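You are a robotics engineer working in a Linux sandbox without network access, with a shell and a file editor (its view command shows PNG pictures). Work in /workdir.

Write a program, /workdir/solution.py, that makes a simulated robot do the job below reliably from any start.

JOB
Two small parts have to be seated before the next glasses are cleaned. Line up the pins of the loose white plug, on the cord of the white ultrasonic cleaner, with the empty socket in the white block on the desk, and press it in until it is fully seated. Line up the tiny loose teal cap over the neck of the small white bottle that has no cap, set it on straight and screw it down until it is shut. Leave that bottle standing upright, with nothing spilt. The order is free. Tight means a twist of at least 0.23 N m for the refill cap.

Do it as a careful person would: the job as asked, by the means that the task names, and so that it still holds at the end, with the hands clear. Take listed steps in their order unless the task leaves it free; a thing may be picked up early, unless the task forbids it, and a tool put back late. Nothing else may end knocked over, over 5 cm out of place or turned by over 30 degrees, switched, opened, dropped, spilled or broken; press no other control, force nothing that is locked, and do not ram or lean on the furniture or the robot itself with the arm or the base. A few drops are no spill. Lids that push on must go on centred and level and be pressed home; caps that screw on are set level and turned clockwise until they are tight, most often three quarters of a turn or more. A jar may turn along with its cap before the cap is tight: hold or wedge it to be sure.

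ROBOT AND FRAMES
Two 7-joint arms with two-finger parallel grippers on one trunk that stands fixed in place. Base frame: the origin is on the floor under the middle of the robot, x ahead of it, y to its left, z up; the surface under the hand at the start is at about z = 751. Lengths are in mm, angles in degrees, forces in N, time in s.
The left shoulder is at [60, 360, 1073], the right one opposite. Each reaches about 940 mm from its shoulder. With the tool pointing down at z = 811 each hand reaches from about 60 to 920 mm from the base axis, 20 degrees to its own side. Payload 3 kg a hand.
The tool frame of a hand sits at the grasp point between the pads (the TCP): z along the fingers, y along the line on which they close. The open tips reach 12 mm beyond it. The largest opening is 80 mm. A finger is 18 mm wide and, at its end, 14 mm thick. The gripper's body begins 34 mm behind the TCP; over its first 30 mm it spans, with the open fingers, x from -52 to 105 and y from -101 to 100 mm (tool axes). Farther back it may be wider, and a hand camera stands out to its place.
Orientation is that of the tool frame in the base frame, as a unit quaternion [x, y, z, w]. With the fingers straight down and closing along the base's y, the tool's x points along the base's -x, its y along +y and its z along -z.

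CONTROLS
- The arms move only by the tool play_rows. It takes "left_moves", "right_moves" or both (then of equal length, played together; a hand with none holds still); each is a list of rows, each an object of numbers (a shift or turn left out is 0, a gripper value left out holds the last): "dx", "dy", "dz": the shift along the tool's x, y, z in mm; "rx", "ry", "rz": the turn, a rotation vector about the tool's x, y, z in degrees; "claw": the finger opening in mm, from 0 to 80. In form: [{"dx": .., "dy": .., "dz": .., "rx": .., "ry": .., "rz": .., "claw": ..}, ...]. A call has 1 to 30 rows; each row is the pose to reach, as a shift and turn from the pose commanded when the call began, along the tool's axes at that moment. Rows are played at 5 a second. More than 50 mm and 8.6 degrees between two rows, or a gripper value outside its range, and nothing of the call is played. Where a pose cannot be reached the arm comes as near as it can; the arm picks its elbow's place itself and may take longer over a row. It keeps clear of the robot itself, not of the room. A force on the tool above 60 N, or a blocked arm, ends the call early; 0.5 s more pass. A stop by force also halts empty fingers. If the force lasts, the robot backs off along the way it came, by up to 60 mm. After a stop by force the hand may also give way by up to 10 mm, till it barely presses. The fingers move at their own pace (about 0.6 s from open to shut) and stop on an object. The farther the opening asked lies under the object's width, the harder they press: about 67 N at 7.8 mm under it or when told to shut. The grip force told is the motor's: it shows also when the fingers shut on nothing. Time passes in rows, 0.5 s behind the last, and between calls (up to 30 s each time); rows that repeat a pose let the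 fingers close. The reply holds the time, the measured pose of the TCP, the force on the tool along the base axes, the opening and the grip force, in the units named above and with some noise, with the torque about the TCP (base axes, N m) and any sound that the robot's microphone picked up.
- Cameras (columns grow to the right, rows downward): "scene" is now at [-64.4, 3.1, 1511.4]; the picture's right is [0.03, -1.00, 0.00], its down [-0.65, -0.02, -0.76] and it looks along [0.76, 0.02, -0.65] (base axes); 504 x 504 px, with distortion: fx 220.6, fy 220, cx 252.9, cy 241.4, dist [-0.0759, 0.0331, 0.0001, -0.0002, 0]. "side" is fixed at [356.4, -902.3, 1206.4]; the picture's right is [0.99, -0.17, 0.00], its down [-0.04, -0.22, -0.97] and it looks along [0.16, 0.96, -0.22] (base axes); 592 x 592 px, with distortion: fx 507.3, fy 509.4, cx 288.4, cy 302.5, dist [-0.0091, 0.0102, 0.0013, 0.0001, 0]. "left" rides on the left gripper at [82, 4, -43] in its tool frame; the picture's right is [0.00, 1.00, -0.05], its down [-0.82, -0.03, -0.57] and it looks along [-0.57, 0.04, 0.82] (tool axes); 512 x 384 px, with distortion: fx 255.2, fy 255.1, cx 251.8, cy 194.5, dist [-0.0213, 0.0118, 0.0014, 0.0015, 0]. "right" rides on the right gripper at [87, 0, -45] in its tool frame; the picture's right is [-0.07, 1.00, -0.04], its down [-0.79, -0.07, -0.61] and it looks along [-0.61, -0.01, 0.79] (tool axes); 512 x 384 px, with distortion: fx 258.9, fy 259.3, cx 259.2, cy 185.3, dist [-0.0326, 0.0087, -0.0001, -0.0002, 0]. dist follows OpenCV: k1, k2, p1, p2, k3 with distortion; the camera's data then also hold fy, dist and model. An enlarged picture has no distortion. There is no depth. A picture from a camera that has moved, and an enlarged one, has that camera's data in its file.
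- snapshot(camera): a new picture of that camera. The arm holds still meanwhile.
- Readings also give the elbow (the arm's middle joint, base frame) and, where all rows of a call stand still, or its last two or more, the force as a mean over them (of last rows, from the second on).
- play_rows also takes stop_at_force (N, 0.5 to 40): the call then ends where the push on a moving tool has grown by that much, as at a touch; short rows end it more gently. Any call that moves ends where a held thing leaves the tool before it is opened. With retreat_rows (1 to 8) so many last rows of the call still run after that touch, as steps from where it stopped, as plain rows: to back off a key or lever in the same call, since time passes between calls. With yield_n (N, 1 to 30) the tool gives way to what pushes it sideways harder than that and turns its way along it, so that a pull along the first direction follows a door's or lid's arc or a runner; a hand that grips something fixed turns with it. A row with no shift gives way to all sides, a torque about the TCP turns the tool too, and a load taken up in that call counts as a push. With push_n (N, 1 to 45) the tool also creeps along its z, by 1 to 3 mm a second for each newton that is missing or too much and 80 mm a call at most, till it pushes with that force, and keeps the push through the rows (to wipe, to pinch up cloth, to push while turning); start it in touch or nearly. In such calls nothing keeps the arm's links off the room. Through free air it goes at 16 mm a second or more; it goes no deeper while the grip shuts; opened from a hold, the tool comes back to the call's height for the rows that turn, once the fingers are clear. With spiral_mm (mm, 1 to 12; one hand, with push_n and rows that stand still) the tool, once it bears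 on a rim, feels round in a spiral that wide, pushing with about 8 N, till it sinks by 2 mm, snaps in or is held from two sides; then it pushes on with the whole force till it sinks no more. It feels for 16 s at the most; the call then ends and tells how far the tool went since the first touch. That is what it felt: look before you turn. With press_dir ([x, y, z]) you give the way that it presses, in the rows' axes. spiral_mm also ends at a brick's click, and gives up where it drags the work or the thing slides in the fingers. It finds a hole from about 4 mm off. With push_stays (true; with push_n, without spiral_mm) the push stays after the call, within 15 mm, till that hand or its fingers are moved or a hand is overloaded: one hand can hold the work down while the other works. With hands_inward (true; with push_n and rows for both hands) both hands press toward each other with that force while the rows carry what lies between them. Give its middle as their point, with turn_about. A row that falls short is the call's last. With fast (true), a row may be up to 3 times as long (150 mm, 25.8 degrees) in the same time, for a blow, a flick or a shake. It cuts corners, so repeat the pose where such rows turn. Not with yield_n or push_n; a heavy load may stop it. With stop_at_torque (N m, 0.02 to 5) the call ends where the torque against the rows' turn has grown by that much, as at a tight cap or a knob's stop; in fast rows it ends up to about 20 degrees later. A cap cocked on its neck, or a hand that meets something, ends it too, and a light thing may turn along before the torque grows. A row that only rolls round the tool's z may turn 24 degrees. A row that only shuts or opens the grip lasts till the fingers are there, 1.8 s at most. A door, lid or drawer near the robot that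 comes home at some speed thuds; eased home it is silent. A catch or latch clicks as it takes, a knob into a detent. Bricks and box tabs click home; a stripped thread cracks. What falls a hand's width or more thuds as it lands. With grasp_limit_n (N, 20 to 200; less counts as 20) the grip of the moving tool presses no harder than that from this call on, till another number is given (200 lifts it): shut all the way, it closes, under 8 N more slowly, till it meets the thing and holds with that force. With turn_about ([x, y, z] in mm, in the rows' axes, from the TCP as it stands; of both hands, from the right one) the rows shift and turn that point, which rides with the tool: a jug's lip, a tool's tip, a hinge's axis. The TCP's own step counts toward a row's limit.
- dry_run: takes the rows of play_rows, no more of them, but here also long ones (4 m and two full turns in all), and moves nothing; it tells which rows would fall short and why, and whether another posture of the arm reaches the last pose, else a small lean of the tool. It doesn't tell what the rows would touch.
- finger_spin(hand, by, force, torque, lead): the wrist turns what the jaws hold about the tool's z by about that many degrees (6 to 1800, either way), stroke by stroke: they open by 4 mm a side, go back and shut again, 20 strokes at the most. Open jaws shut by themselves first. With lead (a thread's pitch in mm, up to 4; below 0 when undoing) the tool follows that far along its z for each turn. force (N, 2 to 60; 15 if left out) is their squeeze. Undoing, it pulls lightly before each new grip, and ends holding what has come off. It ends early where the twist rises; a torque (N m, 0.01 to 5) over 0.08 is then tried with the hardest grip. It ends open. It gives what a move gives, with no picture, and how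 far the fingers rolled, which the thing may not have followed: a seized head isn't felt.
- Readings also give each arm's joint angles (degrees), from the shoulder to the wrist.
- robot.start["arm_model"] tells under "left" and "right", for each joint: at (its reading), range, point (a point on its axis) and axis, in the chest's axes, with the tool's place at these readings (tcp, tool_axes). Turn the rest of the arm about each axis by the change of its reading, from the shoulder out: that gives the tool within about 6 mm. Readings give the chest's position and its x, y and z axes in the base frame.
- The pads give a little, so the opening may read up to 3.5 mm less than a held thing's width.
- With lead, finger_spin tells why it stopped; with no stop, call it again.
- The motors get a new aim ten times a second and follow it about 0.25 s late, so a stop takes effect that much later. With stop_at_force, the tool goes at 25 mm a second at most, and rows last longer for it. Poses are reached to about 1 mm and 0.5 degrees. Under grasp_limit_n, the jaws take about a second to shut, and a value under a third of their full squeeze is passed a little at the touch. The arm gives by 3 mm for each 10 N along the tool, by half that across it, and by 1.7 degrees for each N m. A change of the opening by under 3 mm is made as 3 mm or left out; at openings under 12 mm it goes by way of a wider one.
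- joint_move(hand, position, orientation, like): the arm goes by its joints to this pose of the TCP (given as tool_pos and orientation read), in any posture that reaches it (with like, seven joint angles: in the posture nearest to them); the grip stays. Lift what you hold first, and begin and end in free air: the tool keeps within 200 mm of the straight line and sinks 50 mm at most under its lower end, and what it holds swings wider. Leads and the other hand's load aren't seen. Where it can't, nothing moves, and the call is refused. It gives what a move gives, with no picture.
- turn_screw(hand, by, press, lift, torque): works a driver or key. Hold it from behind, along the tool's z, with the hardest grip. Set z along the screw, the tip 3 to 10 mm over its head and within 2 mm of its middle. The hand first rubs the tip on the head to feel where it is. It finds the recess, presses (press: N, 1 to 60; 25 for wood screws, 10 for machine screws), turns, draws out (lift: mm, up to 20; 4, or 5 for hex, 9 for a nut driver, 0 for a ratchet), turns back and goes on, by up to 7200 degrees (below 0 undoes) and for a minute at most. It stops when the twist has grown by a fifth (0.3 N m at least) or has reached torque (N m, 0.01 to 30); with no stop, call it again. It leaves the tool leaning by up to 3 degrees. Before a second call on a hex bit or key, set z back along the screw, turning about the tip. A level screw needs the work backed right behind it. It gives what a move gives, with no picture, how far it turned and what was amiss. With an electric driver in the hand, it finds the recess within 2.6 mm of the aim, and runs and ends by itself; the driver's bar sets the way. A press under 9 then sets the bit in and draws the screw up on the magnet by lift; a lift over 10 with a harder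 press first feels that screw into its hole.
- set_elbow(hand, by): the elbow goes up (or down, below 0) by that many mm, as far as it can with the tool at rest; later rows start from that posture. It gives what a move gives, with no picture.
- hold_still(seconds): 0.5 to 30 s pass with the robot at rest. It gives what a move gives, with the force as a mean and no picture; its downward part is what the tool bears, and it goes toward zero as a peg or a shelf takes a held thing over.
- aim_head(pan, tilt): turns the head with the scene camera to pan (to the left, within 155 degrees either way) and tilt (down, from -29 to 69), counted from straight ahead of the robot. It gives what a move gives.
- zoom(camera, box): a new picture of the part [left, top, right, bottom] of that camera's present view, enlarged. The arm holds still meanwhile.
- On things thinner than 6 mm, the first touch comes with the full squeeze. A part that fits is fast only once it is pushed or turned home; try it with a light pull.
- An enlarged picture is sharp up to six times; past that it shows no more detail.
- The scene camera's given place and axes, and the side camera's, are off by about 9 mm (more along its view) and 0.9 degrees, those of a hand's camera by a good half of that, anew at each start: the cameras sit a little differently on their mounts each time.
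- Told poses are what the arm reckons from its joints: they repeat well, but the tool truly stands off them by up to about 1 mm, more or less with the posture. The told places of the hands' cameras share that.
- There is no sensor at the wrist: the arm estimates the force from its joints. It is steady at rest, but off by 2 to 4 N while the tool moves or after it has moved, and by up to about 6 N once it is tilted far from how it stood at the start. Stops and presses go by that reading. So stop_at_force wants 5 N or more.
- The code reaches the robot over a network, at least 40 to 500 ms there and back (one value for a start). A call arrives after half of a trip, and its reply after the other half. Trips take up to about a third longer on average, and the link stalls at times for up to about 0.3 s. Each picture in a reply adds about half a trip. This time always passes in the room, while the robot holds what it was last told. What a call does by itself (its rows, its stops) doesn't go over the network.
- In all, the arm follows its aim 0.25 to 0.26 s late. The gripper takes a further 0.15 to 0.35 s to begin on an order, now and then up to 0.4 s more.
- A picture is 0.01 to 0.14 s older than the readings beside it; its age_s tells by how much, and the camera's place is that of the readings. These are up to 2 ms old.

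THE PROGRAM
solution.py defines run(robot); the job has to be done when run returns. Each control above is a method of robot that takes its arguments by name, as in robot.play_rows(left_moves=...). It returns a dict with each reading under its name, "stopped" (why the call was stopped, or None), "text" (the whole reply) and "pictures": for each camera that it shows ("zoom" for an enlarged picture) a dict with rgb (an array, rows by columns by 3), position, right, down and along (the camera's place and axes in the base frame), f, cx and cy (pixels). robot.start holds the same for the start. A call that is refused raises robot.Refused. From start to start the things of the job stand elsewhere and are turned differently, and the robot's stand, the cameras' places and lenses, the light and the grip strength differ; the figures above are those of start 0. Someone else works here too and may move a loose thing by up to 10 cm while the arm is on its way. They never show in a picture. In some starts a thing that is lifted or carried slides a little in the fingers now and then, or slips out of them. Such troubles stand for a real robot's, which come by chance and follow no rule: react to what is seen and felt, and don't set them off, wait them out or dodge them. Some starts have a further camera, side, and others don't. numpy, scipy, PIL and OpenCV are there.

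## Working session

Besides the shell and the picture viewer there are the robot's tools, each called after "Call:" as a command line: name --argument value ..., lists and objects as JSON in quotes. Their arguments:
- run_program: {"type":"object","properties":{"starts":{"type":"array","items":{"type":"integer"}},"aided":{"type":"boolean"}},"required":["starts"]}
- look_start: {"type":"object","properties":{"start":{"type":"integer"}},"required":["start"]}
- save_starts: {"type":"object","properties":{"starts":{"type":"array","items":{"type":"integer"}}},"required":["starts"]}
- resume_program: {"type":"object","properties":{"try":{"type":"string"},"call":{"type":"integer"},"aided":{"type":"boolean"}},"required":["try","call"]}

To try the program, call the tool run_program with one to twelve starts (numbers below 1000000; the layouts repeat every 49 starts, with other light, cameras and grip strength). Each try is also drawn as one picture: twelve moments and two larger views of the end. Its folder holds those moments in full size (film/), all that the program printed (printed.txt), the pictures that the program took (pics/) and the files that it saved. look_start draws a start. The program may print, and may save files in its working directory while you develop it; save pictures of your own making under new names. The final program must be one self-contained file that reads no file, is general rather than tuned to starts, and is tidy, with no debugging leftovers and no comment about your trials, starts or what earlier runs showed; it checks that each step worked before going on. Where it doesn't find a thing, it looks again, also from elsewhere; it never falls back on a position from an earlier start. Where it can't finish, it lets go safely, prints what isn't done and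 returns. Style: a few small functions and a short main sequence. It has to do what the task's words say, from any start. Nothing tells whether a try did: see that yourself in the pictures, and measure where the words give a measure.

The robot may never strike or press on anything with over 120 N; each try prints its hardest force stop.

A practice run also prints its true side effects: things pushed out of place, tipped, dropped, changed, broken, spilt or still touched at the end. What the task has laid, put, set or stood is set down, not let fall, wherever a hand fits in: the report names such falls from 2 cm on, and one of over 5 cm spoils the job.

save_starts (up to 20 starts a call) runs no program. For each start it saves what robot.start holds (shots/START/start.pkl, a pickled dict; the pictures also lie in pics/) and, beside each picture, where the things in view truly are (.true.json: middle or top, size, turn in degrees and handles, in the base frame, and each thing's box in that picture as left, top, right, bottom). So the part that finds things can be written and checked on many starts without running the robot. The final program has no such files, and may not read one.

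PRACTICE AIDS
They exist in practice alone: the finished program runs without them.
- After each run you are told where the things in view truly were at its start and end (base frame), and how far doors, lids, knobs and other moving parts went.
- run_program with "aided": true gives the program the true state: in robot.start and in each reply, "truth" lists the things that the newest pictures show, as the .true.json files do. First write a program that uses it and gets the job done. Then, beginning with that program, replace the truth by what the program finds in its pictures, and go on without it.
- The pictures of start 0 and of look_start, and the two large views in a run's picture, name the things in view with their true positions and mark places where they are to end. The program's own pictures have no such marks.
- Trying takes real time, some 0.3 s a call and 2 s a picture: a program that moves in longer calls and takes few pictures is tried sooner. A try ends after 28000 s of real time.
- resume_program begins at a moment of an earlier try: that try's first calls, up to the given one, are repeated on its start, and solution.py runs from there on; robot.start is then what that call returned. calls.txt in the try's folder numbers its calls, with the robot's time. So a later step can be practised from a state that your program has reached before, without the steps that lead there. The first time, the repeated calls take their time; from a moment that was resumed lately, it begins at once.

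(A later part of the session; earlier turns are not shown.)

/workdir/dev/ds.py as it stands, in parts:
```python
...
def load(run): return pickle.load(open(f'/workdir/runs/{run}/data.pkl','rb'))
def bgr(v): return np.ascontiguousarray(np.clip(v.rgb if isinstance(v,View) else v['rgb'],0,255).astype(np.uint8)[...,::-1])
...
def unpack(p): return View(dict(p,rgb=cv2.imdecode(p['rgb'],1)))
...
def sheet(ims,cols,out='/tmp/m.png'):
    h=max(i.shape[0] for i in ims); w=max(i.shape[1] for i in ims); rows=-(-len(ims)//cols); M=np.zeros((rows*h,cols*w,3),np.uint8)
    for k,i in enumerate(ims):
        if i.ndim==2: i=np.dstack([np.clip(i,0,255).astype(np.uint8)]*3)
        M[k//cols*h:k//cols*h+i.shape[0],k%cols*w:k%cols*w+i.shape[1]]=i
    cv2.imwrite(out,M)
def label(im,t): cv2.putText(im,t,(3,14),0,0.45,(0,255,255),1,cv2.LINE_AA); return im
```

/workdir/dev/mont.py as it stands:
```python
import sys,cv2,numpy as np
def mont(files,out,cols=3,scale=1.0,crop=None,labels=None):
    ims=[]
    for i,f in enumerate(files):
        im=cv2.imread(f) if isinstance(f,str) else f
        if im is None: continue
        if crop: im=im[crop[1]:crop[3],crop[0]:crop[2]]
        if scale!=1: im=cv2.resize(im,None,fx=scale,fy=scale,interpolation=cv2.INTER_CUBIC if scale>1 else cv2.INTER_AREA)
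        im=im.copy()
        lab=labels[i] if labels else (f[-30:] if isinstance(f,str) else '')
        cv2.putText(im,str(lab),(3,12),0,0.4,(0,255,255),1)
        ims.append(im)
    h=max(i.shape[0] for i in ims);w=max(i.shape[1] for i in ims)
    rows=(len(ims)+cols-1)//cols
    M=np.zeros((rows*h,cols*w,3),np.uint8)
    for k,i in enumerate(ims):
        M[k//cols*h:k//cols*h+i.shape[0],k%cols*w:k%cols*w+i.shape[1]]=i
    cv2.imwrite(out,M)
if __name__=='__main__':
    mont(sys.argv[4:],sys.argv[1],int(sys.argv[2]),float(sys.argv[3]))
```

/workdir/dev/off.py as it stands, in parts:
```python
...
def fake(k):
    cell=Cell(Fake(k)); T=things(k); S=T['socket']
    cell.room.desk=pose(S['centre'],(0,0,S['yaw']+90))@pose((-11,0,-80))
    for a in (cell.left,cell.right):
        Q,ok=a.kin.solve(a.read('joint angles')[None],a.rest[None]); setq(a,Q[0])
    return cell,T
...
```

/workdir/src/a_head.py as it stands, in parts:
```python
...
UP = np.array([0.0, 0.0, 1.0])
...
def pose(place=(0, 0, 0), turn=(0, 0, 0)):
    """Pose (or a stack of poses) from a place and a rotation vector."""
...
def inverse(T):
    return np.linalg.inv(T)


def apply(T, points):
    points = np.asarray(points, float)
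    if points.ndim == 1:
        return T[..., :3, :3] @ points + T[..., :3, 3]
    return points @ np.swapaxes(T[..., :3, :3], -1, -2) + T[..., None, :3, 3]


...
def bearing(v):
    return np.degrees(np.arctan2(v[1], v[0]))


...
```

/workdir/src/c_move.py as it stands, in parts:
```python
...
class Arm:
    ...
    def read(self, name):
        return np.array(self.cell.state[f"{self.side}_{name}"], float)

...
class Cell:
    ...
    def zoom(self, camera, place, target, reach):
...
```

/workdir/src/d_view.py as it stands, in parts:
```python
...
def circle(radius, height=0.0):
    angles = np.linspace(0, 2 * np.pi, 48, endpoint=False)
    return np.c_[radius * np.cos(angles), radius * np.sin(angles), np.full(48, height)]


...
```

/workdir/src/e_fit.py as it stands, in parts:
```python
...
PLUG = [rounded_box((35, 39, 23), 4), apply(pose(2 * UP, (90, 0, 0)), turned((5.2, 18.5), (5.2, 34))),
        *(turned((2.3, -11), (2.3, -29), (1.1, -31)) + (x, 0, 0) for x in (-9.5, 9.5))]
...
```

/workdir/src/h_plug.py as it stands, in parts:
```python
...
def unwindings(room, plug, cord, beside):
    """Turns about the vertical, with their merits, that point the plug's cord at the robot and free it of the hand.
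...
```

View /tmp/m.png

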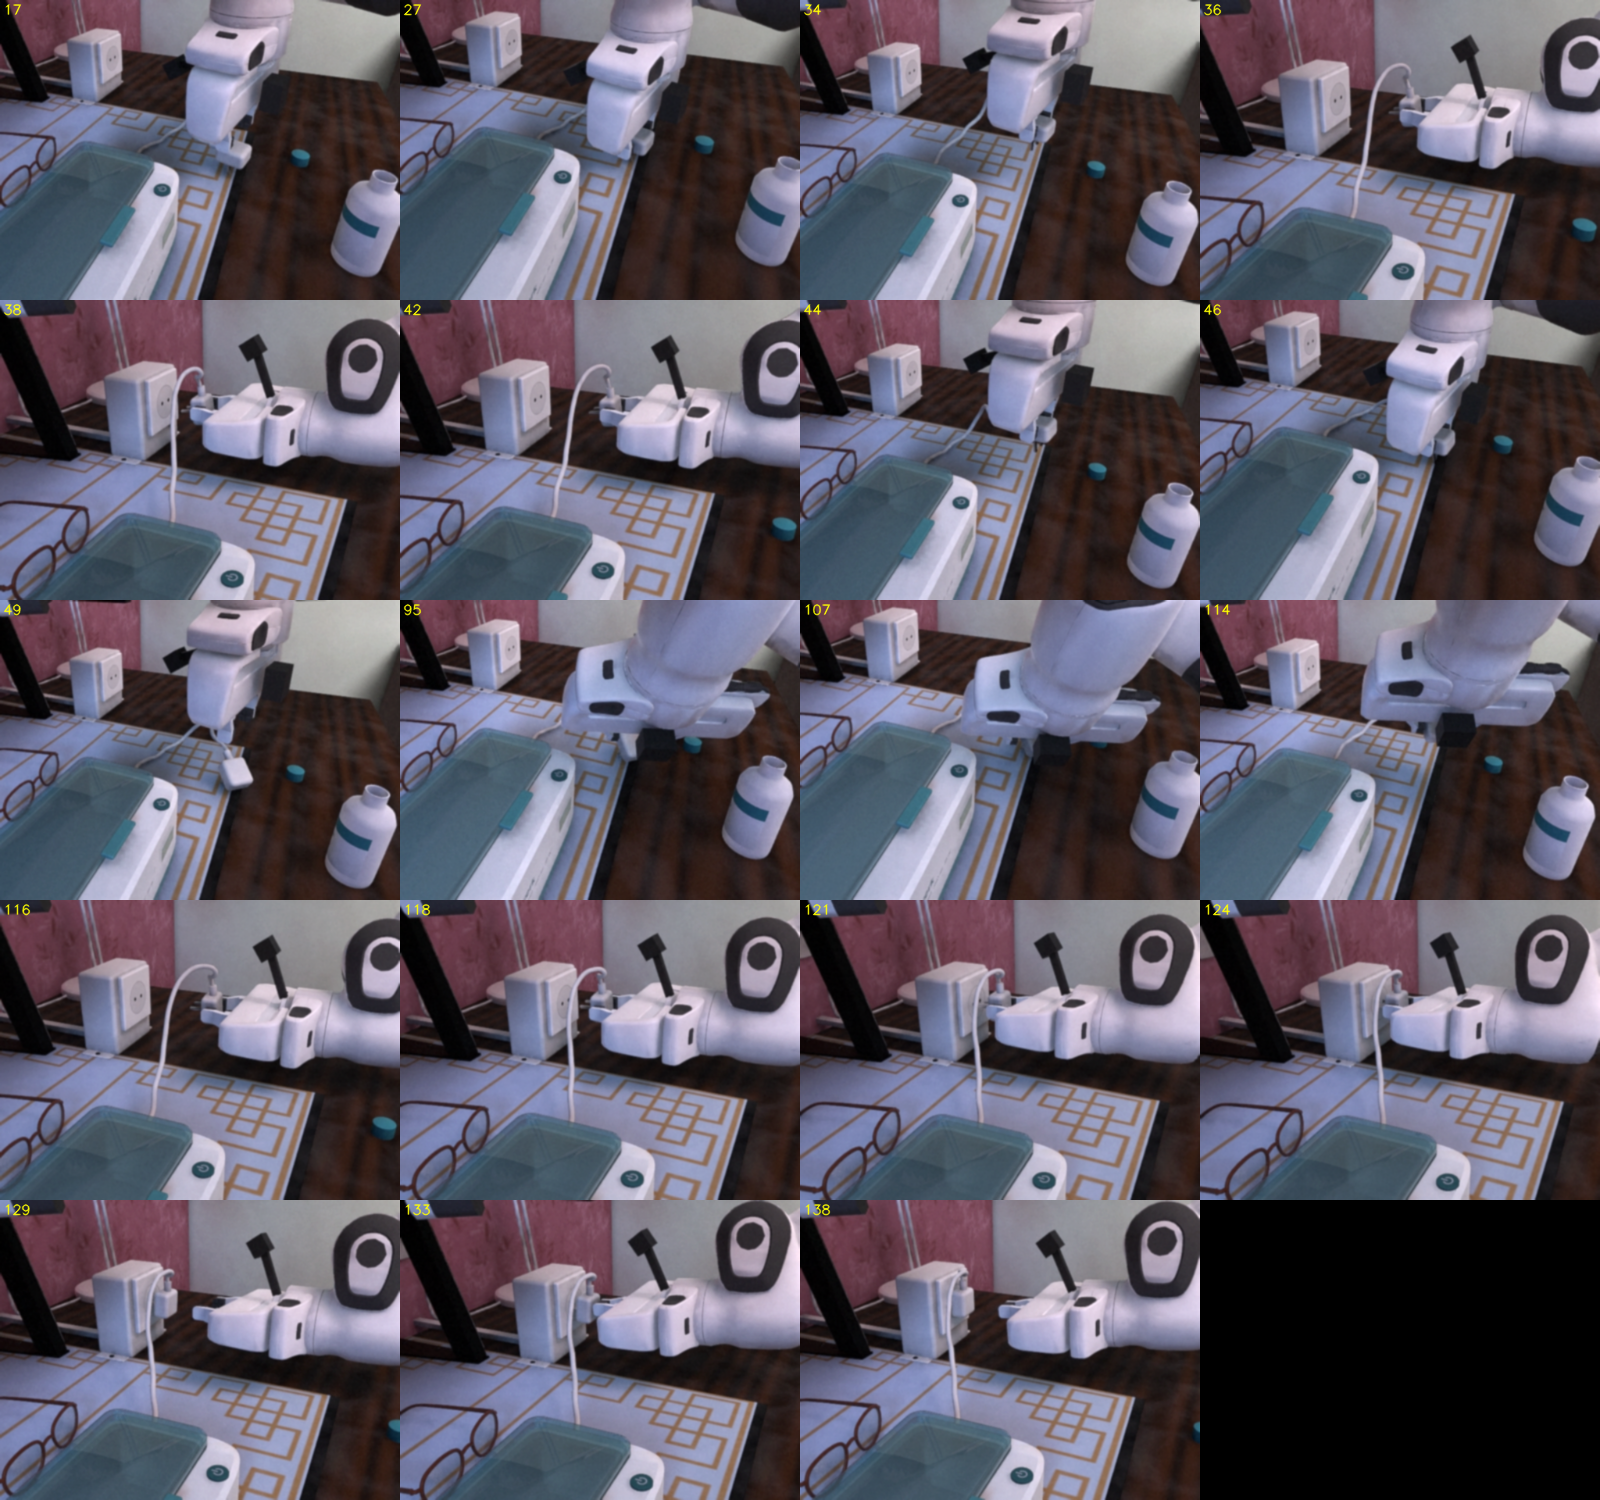

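```bash
cd /workdir && grep -A32 "  in 13.8" runs/048_start40/long.txt | grep "^   #" | cut -c1-150; head -12 runs/048_start40/long.txt | cut -c1-150;  grep "in hand" runs/051_start40/log.txt
```

```text
   #38 play_ r 169.6 [941.5, -151.9, 829.6] F [-0.8, -0.5, 1.3] Tz 0.27 -0.19 gap 51.7 0.2 [  17.   82.   -4.   38. -146.   35.  -25.]  
   #39 play_ r 171.4 [871.2, -148.2, 828.9] F [-2.4, -0.1, -0.5] Tz 0.27 -0.24 gap 51.7 0.1 [  24.   63.   -8.   76. -149.   50.  -13.]  
   #40 joint r 173.2 [878.3, -151.0, 829.0] F [-2.5, 0.1, -0.2] Tz 0.26 -0.26 gap 51.7 0.1 [  22.   63.   -8.   73. -152.   41.  -13.]  
   #41 play_ r 175.8 [878.2, -151.0, 829.3] F [-3.1, -0.4, -0.3] Tz 0.26 -0.1 gap 0.0 25.9 [  22.   63.   -8.   73. -152.   41.  -13.]  
   #42 play_ r 180.0 [920.4, -152.1, 829.9] F [-3.8, 0.1, -1.1] Tz 0.32 -0.13 gap 0.0 26.8 [  19.   73.   -7.   54. -149.   33.  -18.] {'stop_at_force
   #43 play_ r 183.1 [921.8, -151.8, 830.5] F [-19.4, -3.0, 3.2] Tz 0.32 -0.27 gap 0.0 26.0 [  19.   73.   -7.   52. -148.   33.  -19.] {'push_n': 18}
   #44 play_ r 184.0 [922.5, -152.6, 830.4] F [-3.4, -1.2, -0.4] Tz 0.27 0.0 gap 0.0 25.4 [  19.   73.   -7.   53. -148.   33.  -19.] {'push_n': 30} [
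   #45 play_ r 186.3 [936.1, -153.9, 832.5] F [-5.8, -0.1, 1.7] Tz 0.21 -0.29 gap 0.5 1.4 [  18.   78.   -7.   44. -146.   31.  -21.] {'push_n': 40} [
   #46 play_ r 187.8 [936.2, -153.7, 832.2] F [-8.1, -2.7, 2.5] Tz 0.19 -0.22 gap 0.0 0.0 [  18.   79.   -7.   43. -146.   31.  -22.] {'push_n': 40} [
   #47 play_ r 189.9 [877.9, -152.1, 829.1] F [-0.8, 0.5, 0.3] Tz 0.19 -0.26 gap 0.0 0.1 [  24.   63.  -10.   73. -151.   40.  -12.]  
   #48 play_ r 191.6 [877.9, -152.1, 828.9] F [-0.8, 0.6, 0.3] Tz 0.18 -0.27 gap 80.1 0.2 [  24.   63.  -10.   73. -151.   40.  -12.]  
   #49 joint r 193.6 [824.5, -155.8, 940.7] F [-1.9, -0.6, 0.3] Tz 0.21 -0.11 gap 80.1 0.1 [  30.   41.  -14.   93. -141.   38.   -7.]  
   #50 joint r 195.1 [737.0, -162.3, 1038.3] F [-1.0, -0.2, -1.1] Tz 0.2 -0.31 gap 80.1 0.1 [  31.   19.   -9.  113. -118.   44.   -7.]  
   #51 joint r 196.6 [669.7, -228.7, 1127.9] F [-0.7, -0.8, 0.4] Tz 0.25 -0.33 gap 80.1 0.0 [ 32.   2.  -8. 124. -94.  57.  -8.]  
   #52 joint r 198.0 [587.6, -329.9, 1191.3] F [0.5, -0.6, -1.3] Tz 0.19 -0.44 gap 80.1 0.1 [ 23. -12.  -2. 128. -71.  72.  -8.]  
   #53 joint r 199.7 [471.3, -424.3, 1215.5] F [-0.2, 0.5, 0.2] Tz 0.14 -0.37 gap 80.1 0.1 [ 12. -27.  -1. 130. -44.  85.  -8.]  
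   #54 joint r 201.5 [400.2, -479.7, 1200.0] F [-1.7, 0.2, -0.5] Tz 0.09 -0.22 gap 80.1 0.0 [ -6. -36. -10. 134.  -6.  83. -13.]  
   #55 zoom scene
   #56 zoom scene
   #57 aim_head 
   #1 joint r 115.4 [674.9, -12.6, 1055.1] F [-0.8, -1.7, -1.6] Tz 0.17 -0.2 gap 80.1 0.0 [ 28.  31.   6.  77. -12.  74.  76.]  
   #2 joint r 116.8 [666.1, -152.4, 1126.0] F [0.7, -0.7, -1.6] Tz 0.17 -0.2 gap 80.1 0.0 [ 18.  15.   4.  90. -10.  76.  56.]  
   #3 joint r 118.2 [611.7, -292.9, 1179.0] F [0.1, -1.0, -1.9] Tz 0.12 -0.22 gap 80.1 0.0 [ 10.  -1.  -1. 104.  -8.  78.  34.]  
   #4 joint r 119.6 [513.4, -410.5, 1205.5] F [0.4, 0.0, -1.4] Tz 0.12 -0.17 gap 80.1 0.1 [  3. -19.  -6. 119.  -7.  80.  10.]  
   #5 joint r 121.8 [399.7, -480.5, 1199.7] F [-0.7, -0.4, -0.1] Tz -0.01 -0.18 gap 80.1 0.0 [ -6. -37. -10. 134.  -6.  83. -13.]  
Plan(1.66 right [   1.   60.   50.   71.  -47.   70. -114.] [ 943.5 -151.8  828.6] z[ 1.   -0.01 -0.  ] h-0)
   #6 joint r 123.9 [520.3, -420.2, 1176.0] F [-0.7, -1.4, -2.3] Tz -0.02 -0.22 gap 80.1 0.0 [ -4. -15.   3. 120. -15.  80. -35.]  
   #7 joint r 125.4 [610.7, -326.2, 1120.8] F [-1.4, -0.4, -0.9] Tz 0.01 -0.16 gap 80.1 0.1 [  2.   3.   8. 108. -23.  78. -54.]  
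   #8 joint r 126.8 [668.8, -209.1, 1044.8] F [-1.4, -1.3, -1.1] Tz 0.08 -0.13 gap 80.1 0.1 [ -1.  21.  24.  96. -30.  76. -74.]  
   #9 joint r 128.2 [692.5, -88.9, 967.8] F [-0.9, -2.4, -0.3] Tz 0.2 -0.26 gap 80.1 0.0 [  0.  38.  35.  85. -37.  73. -92.]  
   #10 joint r 129.8 [695.3, 26.2, 888.3] F [-0.5, -1.0, -1.2] Tz 0.16 -0.11 gap 80.1 0.0 [   2.   59.   48.   71.  -45.   70. -115.]  
   #11 play_ r 131.2 [695.3, 26.2, 888.3] F [-0.5, -0.9, -1.2] Tz 0.16 -0.11 gap 52.0 0.1 [   2.   59.   48.   71.  -45.   70. -115.]  
  in hand 0.87 [-0.04  2.67 -0.37] [ 8.04 -1.52  0.27]
  in hand 0.75 [ 0.65 -1.19 -0.62] [-0.98 -1.87  4.44]
```

```bash
cd /workdir && python - <<'E'
exec(open('/workdir/dev/ds.py').read())
D=load('051_start40'); ims=[bgr(unpack(e['view'])) for e in D['hand']]
fs=[sorted(glob.glob('runs/%s_start40/pics/*zoom.png'%r))[-1] for r in ('051','047')]
ims+=[cv2.imread(f) for f in fs]
print(sorted(os.listdir('runs/048_start40/film')))
for f in sorted(glob.glob('runs/048_start40/film/*.png'))[8:11]: ims.append(cv2.imread(f)[150:310,170:380])
sheet([cv2.resize(i,(400,300),interpolation=cv2.INTER_CUBIC) for i in ims],4)
D=load('048_start40'); print([u['centre'] for u in D['truth']['ultrasonic cleaner']]); print([u['centre'] for u in D['truth']['ultrasonic cleaner cord']][:40])
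E
```

```text
['00_0s.png', '01_17s.png', '02_30s.png', '03_47s.png', '04_66s.png', '05_83s.png', '06_96s.png', '07_113s.png', '08_135s.png', '09_161s.png', '10_183s.png', '11_205s.png']
[[790.0, 245.0, 792.0], [790.0, 245.0, 792.0], [790.0, 245.0, 792.0], [790.0, 245.0, 792.0], [790.0, 245.0, 792.0], [790.0, 245.0, 792.0], [790.0, 245.0, 792.0], [790.0, 245.0, 792.0], [790.0, 245.0, 792.0], [790.0, 245.0, 792.0], [790.0, 245.0, 792.0], [790.0, 245.0, 792.0], [790.0, 245.0, 792.0], [790.0, 245.0, 792.0], [790.0, 245.0, 792.0], [790.0, 245.0, 792.0], [790.0, 245.0, 792.0], [790.0, 245.0, 792.0], [790.0, 245.0, 792.0], [790.0, 245.0, 792.0], [790.0, 245.0, 792.0], [790.0, 245.0, 792.0], [790.0, 245.0, 792.0], [833.0, 174.0, 792.0], [833.0, 174.0, 792.0], [833.0, 174.0, 792.0], [833.0, 174.0, 792.0], [833.0, 174.0, 792.0], [833.0, 174.0, 792.0]]
[[795.0, 16.0, 776.0], [795.0, 16.0, 776.0], [795.0, 16.0, 776.0], [795.0, 16.0, 776.0], [795.0, 16.0, 776.0], [795.0, 16.0, 776.0], [795.0, 16.0, 776.0], [795.0, 16.0, 776.0], [795.0, 16.0, 776.0], [795.0, 16.0, 776.0], [795.0, 16.0, 776.0], [795.0, 16.0, 776.0], [795.0, 16.0, 776.0], [795.0, 16.0, 776.0], [795.0, 16.0, 776.0], [795.0, 16.0, 776.0], [795.0, 16.0, 776.0], [795.0, 16.0, 776.0], [795.0, 16.0, 776.0], [795.0, 16.0, 776.0], [795.0, 16.0, 776.0], [795.0, 16.0, 776.0], [795.0, 16.0, 776.0], [796.0, 18.0, 809.0], [849.0, -20.0, 830.0], [877.0, -15.0, 828.0], [877.0, -15.0, 828.0], [886.0, -14.0, 826.0], [887.0, -14.0, 826.0], [887.0, -14.0, 826.0], [886.0, -14.0, 826.0], [892.0, -13.0, 825.0], [892.0, -13.0, 825.0], [890.0, -13.0, 824.0], [890.0, -13.0, 824.0], [890.0, -13.0, 824.0], [890.0, -13.0, 824.0], [890.0, -13.0, 824.0], [891.0, -13.0, 824.0], [892.0, -13.0, 824.0]]
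```

View /tmp/m.png

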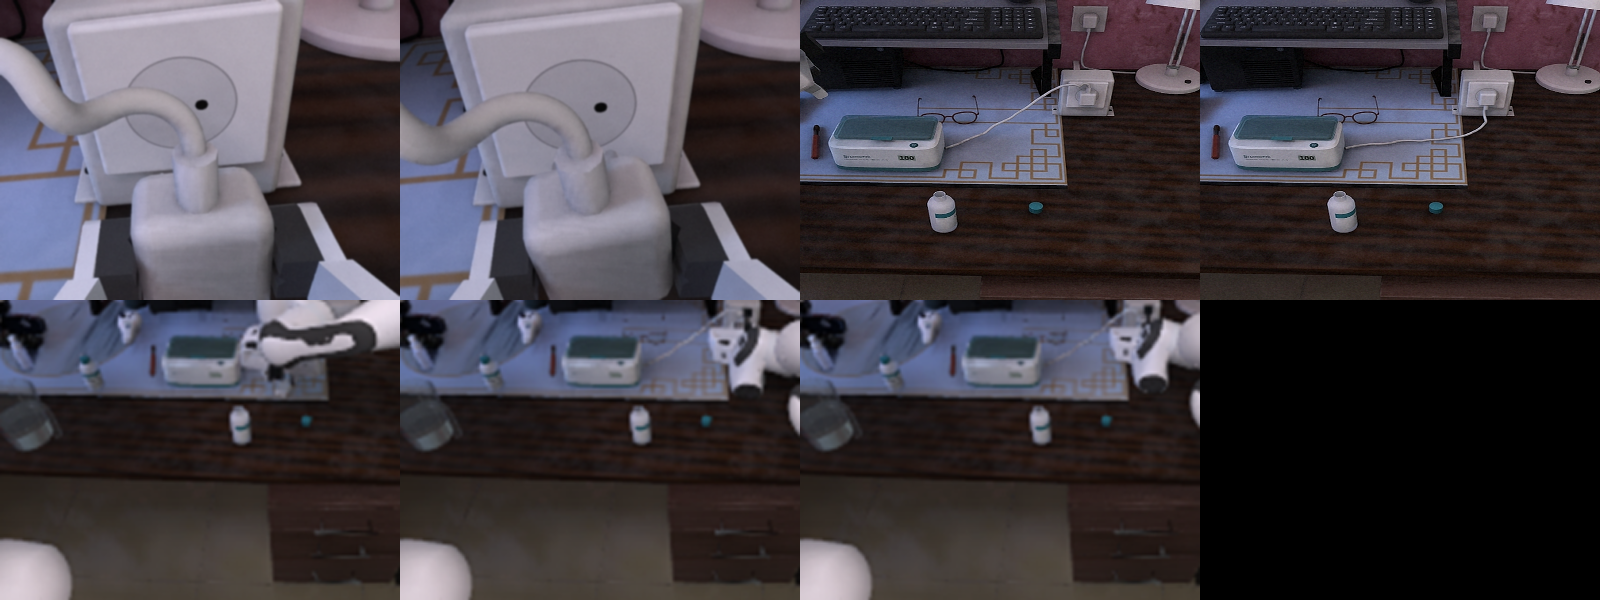

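```bash
cd /workdir && python - <<'E'
exec(open('/workdir/dev/ds.py').read())
D=load('048_start40'); C=D['truth']['ultrasonic cleaner cord']; print(len(C),len(D['truth']['ultrasonic cleaner plug']))
for i,u in enumerate(C):
    if i>40: print(i,u['centre'],u['top_z'],u['corners'])
E
grep "#4[456] " runs/048_start40/long.txt | cut -c150-; grep "press\|touch" runs/051_start40/long.txt | cut -c1-200; grep "push_n" runs/051_start40/long.txt | cut -c1-200
```

```text
46 57
41 [954.0, -50.0, 826.0] 904.0 [[990.0, -95.0, 877.0], [876.0, 77.0, 765.0], [876.0, 77.0, 765.0], [960.0, -153.0, 867.0]]
42 [954.0, -50.0, 826.0] 904.0 [[990.0, -95.0, 877.0], [876.0, 77.0, 765.0], [876.0, 77.0, 765.0], [960.0, -153.0, 867.0]]
43 [954.0, -50.0, 826.0] 904.0 [[990.0, -95.0, 877.0], [876.0, 77.0, 765.0], [876.0, 77.0, 765.0], [960.0, -153.0, 867.0]]
44 [954.0, -50.0, 826.0] 904.0 [[990.0, -95.0, 877.0], [876.0, 77.0, 765.0], [876.0, 77.0, 765.0], [960.0, -153.0, 867.0]]
45 [954.0, -50.0, 826.0] 904.0 [[990.0, -95.0, 877.0], [876.0, 77.0, 765.0], [876.0, 77.0, 765.0], [960.0, -153.0, 867.0]]
['stopped in row 2 (right hand): the force on the tool passed its limit at 60 N (the readings are from after the stop); the commanded pose is now the measured one']
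['heard: snap', 'stopped in row 6 (right hand): the force on the tool passed its limit at 79 N (the readings are from after the stop); the commanded pose is now the measured one']
['stopped in row 3 (right hand): the force on the tool passed its limit at 77 N (the readings are from after the stop); the commanded pose is now the measured one']
  touch 16.9 292.2 [937.0, -151.6, 827.7] F [-2.3, 3.4, -2.7] gap 37.4 ([954.0, -151.0, 830.0], 89.0, 90)
   #125 play_ r 301.6 [946.1, -151.1, 827.2] F [-9.4, 2.1, -1.2] Tz -0.06 -0.31 gap 37.2 26.0 [  11.   90.   10.   26. -150.   30.  -30.] {'push_n': 15, 'spiral_mm': 5} ['right hand out of reach, appr
  press with right [ 878.1 -151.4  829.7] z[ 1.   -0.01 -0.09] h-0
  touch 13.5 315.5 [922.6, -152.4, 830.1] F [-4.3, 0.5, 0.0] gap 0.0 ([958.0, -151.0, 828.0], 88.0, 94)
  press 18 9.4 318.9 [926.6, -152.6, 830.7] F [-17.7, -3.9, 4.1] gap 0.0 ([961.0, -151.0, 829.0], 88.0, 93)
  press 30 -0.4 322.0 [936.4, -153.2, 832.0] F [-36.3, -10.4, 12.2] gap 0.0 ([970.0, -151.0, 830.0], 89.0, 90)
#139 press_plug   
   #125 play_ r 301.6 [946.1, -151.1, 827.2] F [-9.4, 2.1, -1.2] Tz -0.06 -0.31 gap 37.2 26.0 [  11.   90.   10.   26. -150.   30.  -30.] {'push_n': 15, 'spiral_mm': 5} ['right hand out of reach, appr
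   #134 play_ r 318.9 [926.6, -152.6, 830.7] F [-17.7, -3.9, 4.1] Tz -0.09 -0.41 gap 0.0 17.3 [  17.   75.   -5.   50. -148.   32.  -21.] {'push_n': 18} 
   #135 play_ r 322.0 [936.4, -153.2, 832.0] F [-36.3, -10.4, 12.2] Tz -0.1 -0.37 gap 0.0 17.5 [  16.   79.   -4.   42. -147.   29.  -24.] {'push_n': 30} ['heard: snap']
   #136 play_ r 325.1 [936.6, -153.5, 832.0] F [-37.6, -10.9, 12.5] Tz -0.05 -0.36 gap 0.0 16.9 [  16.   79.   -5.   41. -147.   29.  -24.] {'push_n': 30} 
```

```bash
cd /workdir && grep -n "push_n" runs/048_start40/calls.txt | cut -c1-100; sed -n '130,142p' runs/048_start40/calls.txt | cut -c1-100; cat > solution.py <<'E'
def run(robot):
    for c in ('scene','right'):
        o=robot.snapshot(camera=c)
        print([(t['name'],t['centre']) for t in o['truth'] if 'ultrasonic' in t['name']])
E
```

```text
130 173.2 s joint_move
131 175.8 s play_rows
132 180.0 s play_rows
133 183.1 s play_rows
134 184.0 s play_rows
135 186.3 s play_rows
136 187.8 s play_rows
137 189.9 s play_rows
138 191.6 s play_rows
139 193.6 s joint_move
140 195.1 s joint_move
141 196.6 s joint_move
142 198.0 s joint_move
```

Call:
resume_program --try "048_start40" --call 135 --aided true

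```text
start 40: the program ran to its end; ended at 187 s after 2 calls; force stops 2, the hardest at 79 N; side effects: none; picture: runs/052_start40/film.png
truly, at the start (base frame, mm): ultrasonic cleaner plug middle [696.0, 22.0, 773.0], turned 76.0 degrees; socket middle [984.0, -152.0, 830.0], turned -90.0 degrees; refill bottle middle [555.0, 117.0, 802.0], turned 36.0 degrees; cleaner start button middle [739.0, 185.0, 834.0], slid to -0.0 (shut 0.0, open 2.0); cleaner lid middle [801.0, 245.0, 843.0], turned to -0.0 degrees (shut 0.0, open 98.0); ultrasonic cleaner middle [790.0, 245.0, 792.0], turned -90.0 degrees; refill cap middle [607.0, -40.0, 757.0], turned -94.0 degrees; refill cap middle [729.0, 540.0, 851.0], turned -77.0 degrees; keyboard middle [980.0, 173.0, 1040.0], turned -88.0 degrees; empty refill bottle middle [729.0, 540.0, 803.0], turned -77.0 degrees
truly, at the end (base frame, mm): ultrasonic cleaner plug middle [970.0, -151.0, 830.0], turned 90.0 degrees; socket middle [984.0, -152.0, 830.0], turned -90.0 degrees; refill bottle middle [555.0, 117.0, 802.0], turned 36.0 degrees; ultrasonic cleaner cord middle [954.0, -50.0, 826.0]; reading glasses left temple middle [1029.0, 93.0, 772.0], turned to 0.0 degrees (shut 84.0, open 0.0); cleaner start button middle [796.0, 104.0, 834.0], slid to -0.0 (shut 0.0, open 2.0); desk lamp middle [1101.0, -348.0, 978.0], turned -111.0 degrees; reading glasses middle [936.0, 145.0, 773.0], turned -82.0 degrees; desk lamp cord middle [1259.0, -205.0, 785.0]; cleaner lid middle [843.0, 176.0, 843.0], turned to -0.0 degrees (shut 0.0, open 98.0); desk lamp switch middle [1152.0, -417.0, 772.0], slid to -0.0 (shut 0.0, open 2.0); ultrasonic cleaner middle [833.0, 174.0, 792.0], turned -78.0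 degrees; computer mouse middle [1169.0, 1.0, 1046.0], turned -74.0 degrees; refill cap middle [607.0, -40.0, 757.0], turned -94.0 degrees; desk lamp plug middle [1290.0, -174.0, 911.0], turned -90.0 degrees; reading glasses right temple middle [1012.0, 218.0, 772.0], turned to 0.0 degrees (shut 88.0, open 0.0)
truly, parts that move: cleaner start button slides from 0 (shut) to 2 (open) mm: -0 at the start, -0 to -0 on the way, -0 at the end; cleaner lid turns from 0 (shut) to 98 (open) degrees: -0 at the start, -0 to -0 on the way, -0 at the end; reading glasses right temple turns from 88 (shut) to 0 (open) degrees: 0 at the start, 0 to 0 on the way, 0 at the end; reading glasses left temple turns from 84 (shut) to 0 (open) degrees: 0 at the start, 0 to 0 on the way, 0 at the end; top pedestal drawer slides from 0 (shut) to 455 (open) mm: 0 at the start, 0 to 0 on the way, 0 at the end; desk lamp switch slides from 0 (shut) to 2 (open) mm: -0 at the start, -0 to -0 on the way, -0 at the end
[('ultrasonic cleaner plug', [970.0, -151.0, 830.0]), ('ultrasonic cleaner cord', [954.0, -50.0, 826.0]), ('ultrasonic cleaner', [833.0, 174.0, 792.0])]
[('ultrasonic cleaner plug', [970.0, -151.0, 830.0]), ('ultrasonic cleaner cord', [954.0, -50.0, 826.0]), ('ultrasonic cleaner', [833.0, 174.0, 792.0])]
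```

```bash
cd /workdir && for r in $(grep -l "heard: snap" runs/*/long.txt); do echo $r; grep "push_n" $r | grep -v spiral | sed 's/ Tz.*gap/ gap/; s/(the readings.*//; s/stopped in row/row/; s/(right hand): the force on the tool passed its//' | cut -c1-190; done
```

```text
runs/036_start3/long.txt
   #206 play_ r 273.9 [794.0, -127.6, 831.7] F [-14.6, -0.6, 2.2] gap 0.0 0.0 [  17.   49.    1.   89. -144.   26.  -27.] {'push_n': 15} 
   #207 play_ r 276.9 [799.7, -125.5, 830.3] F [-29.3, -0.2, 2.1] gap 0.0 0.1 [  17.   50.    1.   87. -144.   25.  -28.] {'push_n': 30} ['heard: snap']
   #208 play_ r 279.9 [799.6, -122.7, 827.2] F [-45.5, -1.9, 0.6] gap 0.0 0.0 [  17.   51.    1.   86. -143.   25.  -28.] {'push_n': 45} 
runs/036_start38/long.txt
   #147 play_ l 225.2 [729.3, -133.6, 824.2] F [-14.4, 4.6, 0.0] gap 0.0 6.0 [  48.   64.   -8.   72. -123.   50.  -31.] {'push_n': 15} 
   #148 play_ l 228.3 [734.7, -133.7, 823.3] F [-28.6, 12.3, 3.9] gap 0.0 6.0 [  48.   65.   -8.   71. -123.   50.  -31.] {'push_n': 30} ['heard: snap']
   #149 play_ l 231.4 [735.2, -133.4, 823.3] F [-45.0, 21.1, 7.7] gap 0.0 6.1 [  48.   66.   -8.   70. -123.   51.  -31.] {'push_n': 45} 
runs/036_start4/long.txt
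   #181 play_ r 269.1 [850.9, -164.3, 823.8] F [-15.1, -0.9, 5.8] gap 0.0 13.7 [  44.   67.  -36.   79. -140.   36.    5.] {'push_n': 15} 
   #182 play_ r 272.0 [854.3, -165.1, 824.1] F [-30.4, -2.9, 10.6] gap 0.0 13.4 [  44.   67.  -36.   78. -140.   36.    4.] {'push_n': 30} ['heard: snap']
   #183 play_ r 275.0 [854.4, -165.1, 824.0] F [-44.8, -4.6, 14.0] gap 0.0 13.4 [  44.   67.  -36.   78. -140.   36.    4.] {'push_n': 45} 
runs/037_start1/long.txt
   #231 play_ r 426.6 [807.8, -238.5, 826.7] F [-19.2, 2.1, 9.2] gap 0.0 4.1 [  32.   53.  -20.   97. -140.   50.   -7.] {'push_n': 18} 
   #232 play_ r 429.9 [812.8, -238.6, 826.8] F [-29.1, 0.9, 12.5] gap 0.0 4.1 [  32.   54.  -20.   95. -140.   50.   -7.] {'push_n': 30} ['heard: snap']
   #233 play_ r 433.2 [812.8, -238.6, 826.8] F [-29.0, 0.9, 12.4] gap 0.0 3.5 [  32.   54.  -20.   95. -140.   50.   -7.] {'push_n': 30} 
runs/037_start13/long.txt
   #243 play_ r 331.8 [857.4, -228.1, 822.6] F [-19.2, -2.8, 4.6] gap 0.0 39.4 [  42.   67.  -39.   82. -147.   37.   13.] {'push_n': 18} 
   #244 play_ r 334.8 [861.3, -229.1, 822.5] F [-29.5, -4.9, 7.0] gap 0.0 38.8 [  41.   68.  -38.   81. -147.   37.   12.] {'push_n': 30} ['heard: snap']
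   #245 play_ r 337.8 [861.3, -229.1, 822.5] F [-29.3, -5.0, 7.0] gap 0.0 39.4 [  41.   68.  -38.   81. -147.   37.   12.] {'push_n': 30} 
runs/037_start20/long.txt
   #125 play_ r 193.4 [850.3, -231.8, 828.8] F [-15.1, 0.1, 7.4] gap 0.0 26.3 [  43.   65.  -39.   84. -147.   38.   12.] {'push_n': 18} ['heard: snap']
   #126 play_ r 196.5 [851.8, -231.7, 828.4] F [-16.5, -0.7, 5.5] gap 0.0 26.2 [  42.   65.  -38.   84. -147.   38.   12.] {'push_n': 18} 
runs/037_start33/long.txt
   #405 play_ r 657.2 [782.8, -144.1, 821.3] F [-18.2, -2.8, 7.7] gap 0.0 47.5 [  55.   61.  -39.   96. -142.   43.   10.] {'push_n': 18} ['heard: snap']
   #406 play_ r 660.4 [782.8, -144.1, 821.3] F [-18.1, -2.7, 7.7] gap 0.0 48.6 [  55.   61.  -39.   96. -142.   43.   10.] {'push_n': 18} 
runs/041_start36/long.txt
   #194 play_ r 289.5 [872.4, -287.2, 828.6] F [-17.7, 4.9, 1.6] gap 0.0 2.1 [  38.   68.  -40.   80. -148.   36.   14.] {'push_n': 18} 
   #195 play_ r 292.5 [876.8, -288.6, 828.8] F [-29.5, 3.8, 4.8] gap 0.0 2.7 [  37.   68.  -40.   78. -148.   35.   14.] {'push_n': 30} ['heard: snap']
   #196 play_ r 295.5 [876.8, -288.6, 828.8] F [-29.6, 3.8, 4.7] gap 0.0 2.5 [  37.   68.  -40.   78. -148.   35.   14.] {'push_n': 30} 
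runs/041_start39/long.txt
   #197 play_ r 375.4 [914.7, -250.7, 832.9] F [-18.6, 2.1, 1.5] gap 0.0 11.9 [  33.   74.  -39.   62. -143.   28.    7.] {'push_n': 18} 
   #198 play_ r 378.7 [916.0, -250.5, 832.8] F [-29.5, 1.5, 6.7] gap 0.0 12.1 [  32.   75.  -39.   61. -142.   28.    7.] {'push_n': 30} 
   #199 play_ r 382.1 [920.5, -251.8, 832.4] F [-40.2, -0.6, 8.6] gap 0.0 11.6 [  31.   76.  -39.   59. -142.   27.    6.] {'push_n': 40} ['heard: snap']
   #200 play_ r 385.4 [920.5, -251.8, 832.4] F [-40.7, -0.2, 8.6] gap 0.0 12.3 [  31.   76.  -39.   59. -142.   27.    6.] {'push_n': 40} 
runs/041_start43/long.txt
   #429 play_ r 686.9 [789.0, -183.0, 838.9] F [-17.2, 0.6, 5.2] gap 0.0 9.6 [  50.   56.  -36.   98. -140.   43.    5.] {'push_n': 18} 
   #430 play_ r 690.0 [793.3, -184.4, 838.8] F [-31.2, -0.7, 8.5] gap 0.0 10.2 [  50.   57.  -36.   97. -140.   43.    5.] {'push_n': 30} ['heard: snap']
   #431 play_ r 693.0 [793.3, -184.4, 838.8] F [-31.5, -0.7, 9.1] gap 0.0 10.1 [  50.   57.  -36.   97. -140.   43.    5.] {'push_n': 30} 
runs/041_start9/long.txt
   #133 play_ r 180.9 [944.8, -147.1, 834.3] F [-6.9, -0.6, 3.3] gap 0.0 4.0 [  10.   88.   19.   31. -140.   38.  -52.] {'push_n': 18} 
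   #134 play_ r 181.7 [944.9, -147.1, 834.2] F [-19.5, -5.7, 6.7] gap 0.0 4.5 [  10.   88.   20.   29. -140.   38.  -53.] {'push_n': 30} ['right hand out of reach, approached as far as the a
   #135 play_ r 182.4 [945.0, -147.2, 834.2] F [-35.1, -9.2, 9.7] gap 0.0 4.3 [  10.   91.   21.   26. -140.   37.  -54.] {'push_n': 40} ['right hand out of reach, approached as far as the a
   #136 play_ r 183.2 [945.1, -147.2, 834.1] F [-36.1, -9.4, 10.0] gap 0.0 4.4 [  10.   91.   21.   26. -140.   37.  -54.] {'push_n': 45} ['right hand out of reach, approached as far as the 
   #348 play_ r 515.7 [918.3, -148.0, 834.1] F [-18.4, -5.1, 3.9] gap 0.0 1.6 [   9.   74.   16.   55. -143.   47.  -42.] {'push_n': 18} 
   #349 play_ r 518.7 [919.5, -148.4, 833.7] F [-32.3, -7.4, 5.5] gap 0.0 2.1 [   9.   74.   16.   54. -143.   47.  -42.] {'push_n': 30} 
   #350 play_ r 521.7 [923.9, -148.5, 833.7] F [-39.7, -9.3, 6.8] gap 0.0 1.5 [   9.   76.   16.   52. -142.   46.  -43.] {'push_n': 40} ['heard: snap']
   #351 play_ r 524.7 [923.9, -148.5, 833.7] F [-39.5, -9.3, 7.0] gap 0.0 1.4 [   9.   76.   16.   52. -142.   46.  -43.] {'push_n': 40} 
runs/045_start0/long.txt
   #196 play_ r 290.7 [791.8, -204.4, 832.0] F [-17.4, -1.0, 4.0] gap 0.0 50.5 [  54.   61.  -43.  100. -155.   45.   23.] {'push_n': 18} 
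   #197 play_ r 293.7 [792.8, -204.5, 831.7] F [-29.7, -2.0, 5.8] gap 0.0 51.0 [  54.   61.  -43.  100. -155.   45.   23.] {'push_n': 30} 
   #198 play_ r 296.6 [798.0, -205.4, 831.7] F [-39.4, -5.0, 6.2] gap 0.0 51.5 [  53.   62.  -43.   98. -155.   45.   23.] {'push_n': 40} ['heard: snap']
   #199 play_ r 299.6 [798.0, -205.4, 831.7] F [-39.4, -5.0, 6.3] gap 0.0 51.2 [  53.   62.  -43.   98. -155.   45.   23.] {'push_n': 40} 
runs/047_start0/long.txt
   #211 play_ r 316.9 [790.6, -199.1, 831.1] F [-17.7, -2.1, 2.9] gap 0.0 47.4 [  50.   58.  -36.   97. -132.   43.    0.] {'push_n': 18} 
   #212 play_ r 319.9 [791.8, -199.2, 831.0] F [-30.6, -3.8, 6.0] gap 0.0 46.9 [  49.   58.  -36.   97. -132.   43.    0.] {'push_n': 30} 
   #213 play_ r 322.9 [797.0, -199.4, 831.4] F [-39.7, -6.7, 7.4] gap 0.0 47.0 [  49.   58.  -36.   96. -132.   43.   -0.] {'push_n': 40} ['heard: snap']
   #214 play_ r 325.8 [797.0, -199.4, 831.4] F [-39.6, -6.8, 7.3] gap 0.0 47.2 [  49.   58.  -36.   96. -132.   43.   -0.] {'push_n': 40} 
runs/047_start40/long.txt
   #139 play_ r 219.8 [931.6, -150.6, 828.4] F [-20.0, -3.7, 2.1] gap 0.0 18.4 [  18.   78.   -8.   45. -146.   29.  -22.] {'push_n': 18} 
   #140 play_ r 222.3 [936.1, -151.7, 827.8] F [-17.3, -6.0, 6.3] gap 0.0 0.0 [  17.   80.   -8.   40. -144.   28.  -23.] {'push_n': 30} ['heard: snap', 'row 9  limit at 77 N 
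   #141 play_ r 223.5 [936.4, -150.4, 827.3] F [-16.8, -4.2, 4.1] gap 0.0 0.1 [  18.   80.   -8.   40. -144.   29.  -22.] {'push_n': 30} ['row 3  limit at 62 N 
runs/048_start40/long.txt
   #43 play_ r 183.1 [921.8, -151.8, 830.5] F [-19.4, -3.0, 3.2] gap 0.0 26.0 [  19.   73.   -7.   52. -148.   33.  -19.] {'push_n': 18} 
   #44 play_ r 184.0 [922.5, -152.6, 830.4] F [-3.4, -1.2, -0.4] gap 0.0 25.4 [  19.   73.   -7.   53. -148.   33.  -19.] {'push_n': 30} ['row 2  limit at 60 N 
   #45 play_ r 186.3 [936.1, -153.9, 832.5] F [-5.8, -0.1, 1.7] gap 0.5 1.4 [  18.   78.   -7.   44. -146.   31.  -21.] {'push_n': 40} ['heard: snap', 'row 6  limit at 79 N 
   #46 play_ r 187.8 [936.2, -153.7, 832.2] F [-8.1, -2.7, 2.5] gap 0.0 0.0 [  18.   79.   -7.   43. -146.   31.  -22.] {'push_n': 40} ['row 3  limit at 77 N 
runs/051_start40/long.txt
   #134 play_ r 318.9 [926.6, -152.6, 830.7] F [-17.7, -3.9, 4.1] gap 0.0 17.3 [  17.   75.   -5.   50. -148.   32.  -21.] {'push_n': 18} 
   #135 play_ r 322.0 [936.4, -153.2, 832.0] F [-36.3, -10.4, 12.2] gap 0.0 17.5 [  16.   79.   -4.   42. -147.   29.  -24.] {'push_n': 30} ['heard: snap']
   #136 play_ r 325.1 [936.6, -153.5, 832.0] F [-37.6, -10.9, 12.5] gap 0.0 16.9 [  16.   79.   -5.   41. -147.   29.  -24.] {'push_n': 30} 
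```

```bash
cd /workdir && python - <<'E'
exec(open('/workdir/dev/ds.py').read())
ims=[]
for k in (0,13,18,28,32,37,39,43):
    P,c=pickle.load(open(f'/workdir/dev/cord{k}.pkl','rb'))
    F=inverse(pose(P[:3,3]*(1,1,0),(bearing(P[:3,1])-90)*UP)); Pl=F@P; cl=apply(F,c)
    im=np.full((170,420,3),40,np.uint8); im[-1]=im[:,-1]=128
    for px in (lambda p:np.c_[130+p[:,1],160-p[:,2]].astype(np.int32),lambda p:np.c_[340+p[:,0],160-p[:,2]].astype(np.int32)):
        for j,part in enumerate(PLUG): cv2.fillConvexPoly(im,cv2.convexHull(px(apply(Pl,part))),(255,255,255) if j<2 else (200,100,255))
        for i in range(75): cv2.circle(im,tuple(px(cl)[i]),1,cv2.applyColorMap(np.uint8([[30+i*3]]),cv2.COLORMAP_JET)[0,0].tolist(),-1)
    ims.append(label(im,str(k)))
sheet(ims,4)
for k in sorted(int(f[17:-4]) for f in glob.glob('/workdir/dev/cord[0-9]*.pkl')):
    cell,T=fake(k); room=cell.room
    P,c=pickle.load(open(f'/workdir/dev/cord{k}.pkl','rb')); plug=room.desk@P; cord=apply(room.desk,c)
    print(k,room.desk[:2,3].round(),*['%s c%.0f'%([round(t) for t,_ in unwindings(room,plug,cord,b)],unwindings.coil) for b in (-20,0,20)],sep=' | ')
E
```

```text
0 | [ 834. -199.] | [-308, 52] c-148 | [-308, 52] c-295 | [-308, 52] c-242
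1 | [ 850. -240.] | [-172] c-266 | [-172] c-238 | [-172] c-211
3 | [ 838. -127.] | [249] c211 | [249] c239 | [249] c267
4 | [ 891. -167.] | [-262] c-312 | [-262] c-284 | [-262] c-257
8 | [911. -53.] | [-130] c-233 | [-130] c-208 | [-130] c-182
9 | [ 961. -150.] | [-294, 66] c-233 | [-294, 66] c-208 | [-294, 66] c-183
13 | [ 898. -230.] | [310] c316 | [310] c342 | [310] c369
17 | [ 908. -172.] | [-171, 189] c-144 | [-171, 189] c-73 | [-171, 189] c-37
18 | [785. -63.] | [306] c368 | [306] c399 | [-414, -54] c-290
20 | [ 889. -234.] | [-253, 107] c-239 | [-253, 107] c-188 | [-253, 107] c-138
22 | [ 764. -186.] | [-253, 107] c-275 | [-253, 107] c-247 | [-253, 107] c-218
23 | [941. -50.] | [-50] c-170 | [-50] c-143 | [-50] c-115
28 | [910. -97.] | [298] c274 | [298] c300 | [298] c327
32 | [ 940. -276.] | [418] c393 | [-302, 58] c-244 | [-302, 58] c-163
33 | [ 819. -145.] | [27] c26 | [27] c61 | [27] c95
34 | [ 816. -176.] | [-214] c-325 | [-214] c-297 | [-214] c-270
35 | [ 811. -270.] | [-204, 156] c-217 | [-204, 156] c-184 | [-204, 156] c-152
36 | [ 913. -293.] | [320] c262 | [320] c272 | [320] c290
37 | [ 814. -131.] | [378] c409 | [378] c435 | [-342, 18] c-259
38 | [ 772. -134.] | [-152] c-236 | [-152] c-210 | [-152, 208] c-184
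39 | [ 957. -254.] | [-309, 51] c-372 | [-309, 51] c-289 | [-309, 51] c-207
40 | [ 973. -152.] | [-165, 195] c-73 | [-165, 195] c-33 | [-165, 195] c8
42 | [ 893. -198.] | [-108] c-171 | [-108] c-139 | [-108] c-107
43 | [ 830. -187.] | [330] c351 | [330] c392 | [-30] c40
44 | [ 774. -112.] | [78] c108 | [78] c162 | [78] c215
45 | [ 818. -243.] | [-157] c-239 | [-157] c-214 | [-157] c-188
46 | [906. -79.] | [-153] c-240 | [-153] c-214 | [-153] c-188
48 | [947. -92.] | [-170, 190] c-182 | [-170, 190] c-140 | [-170, 190] c-99
```

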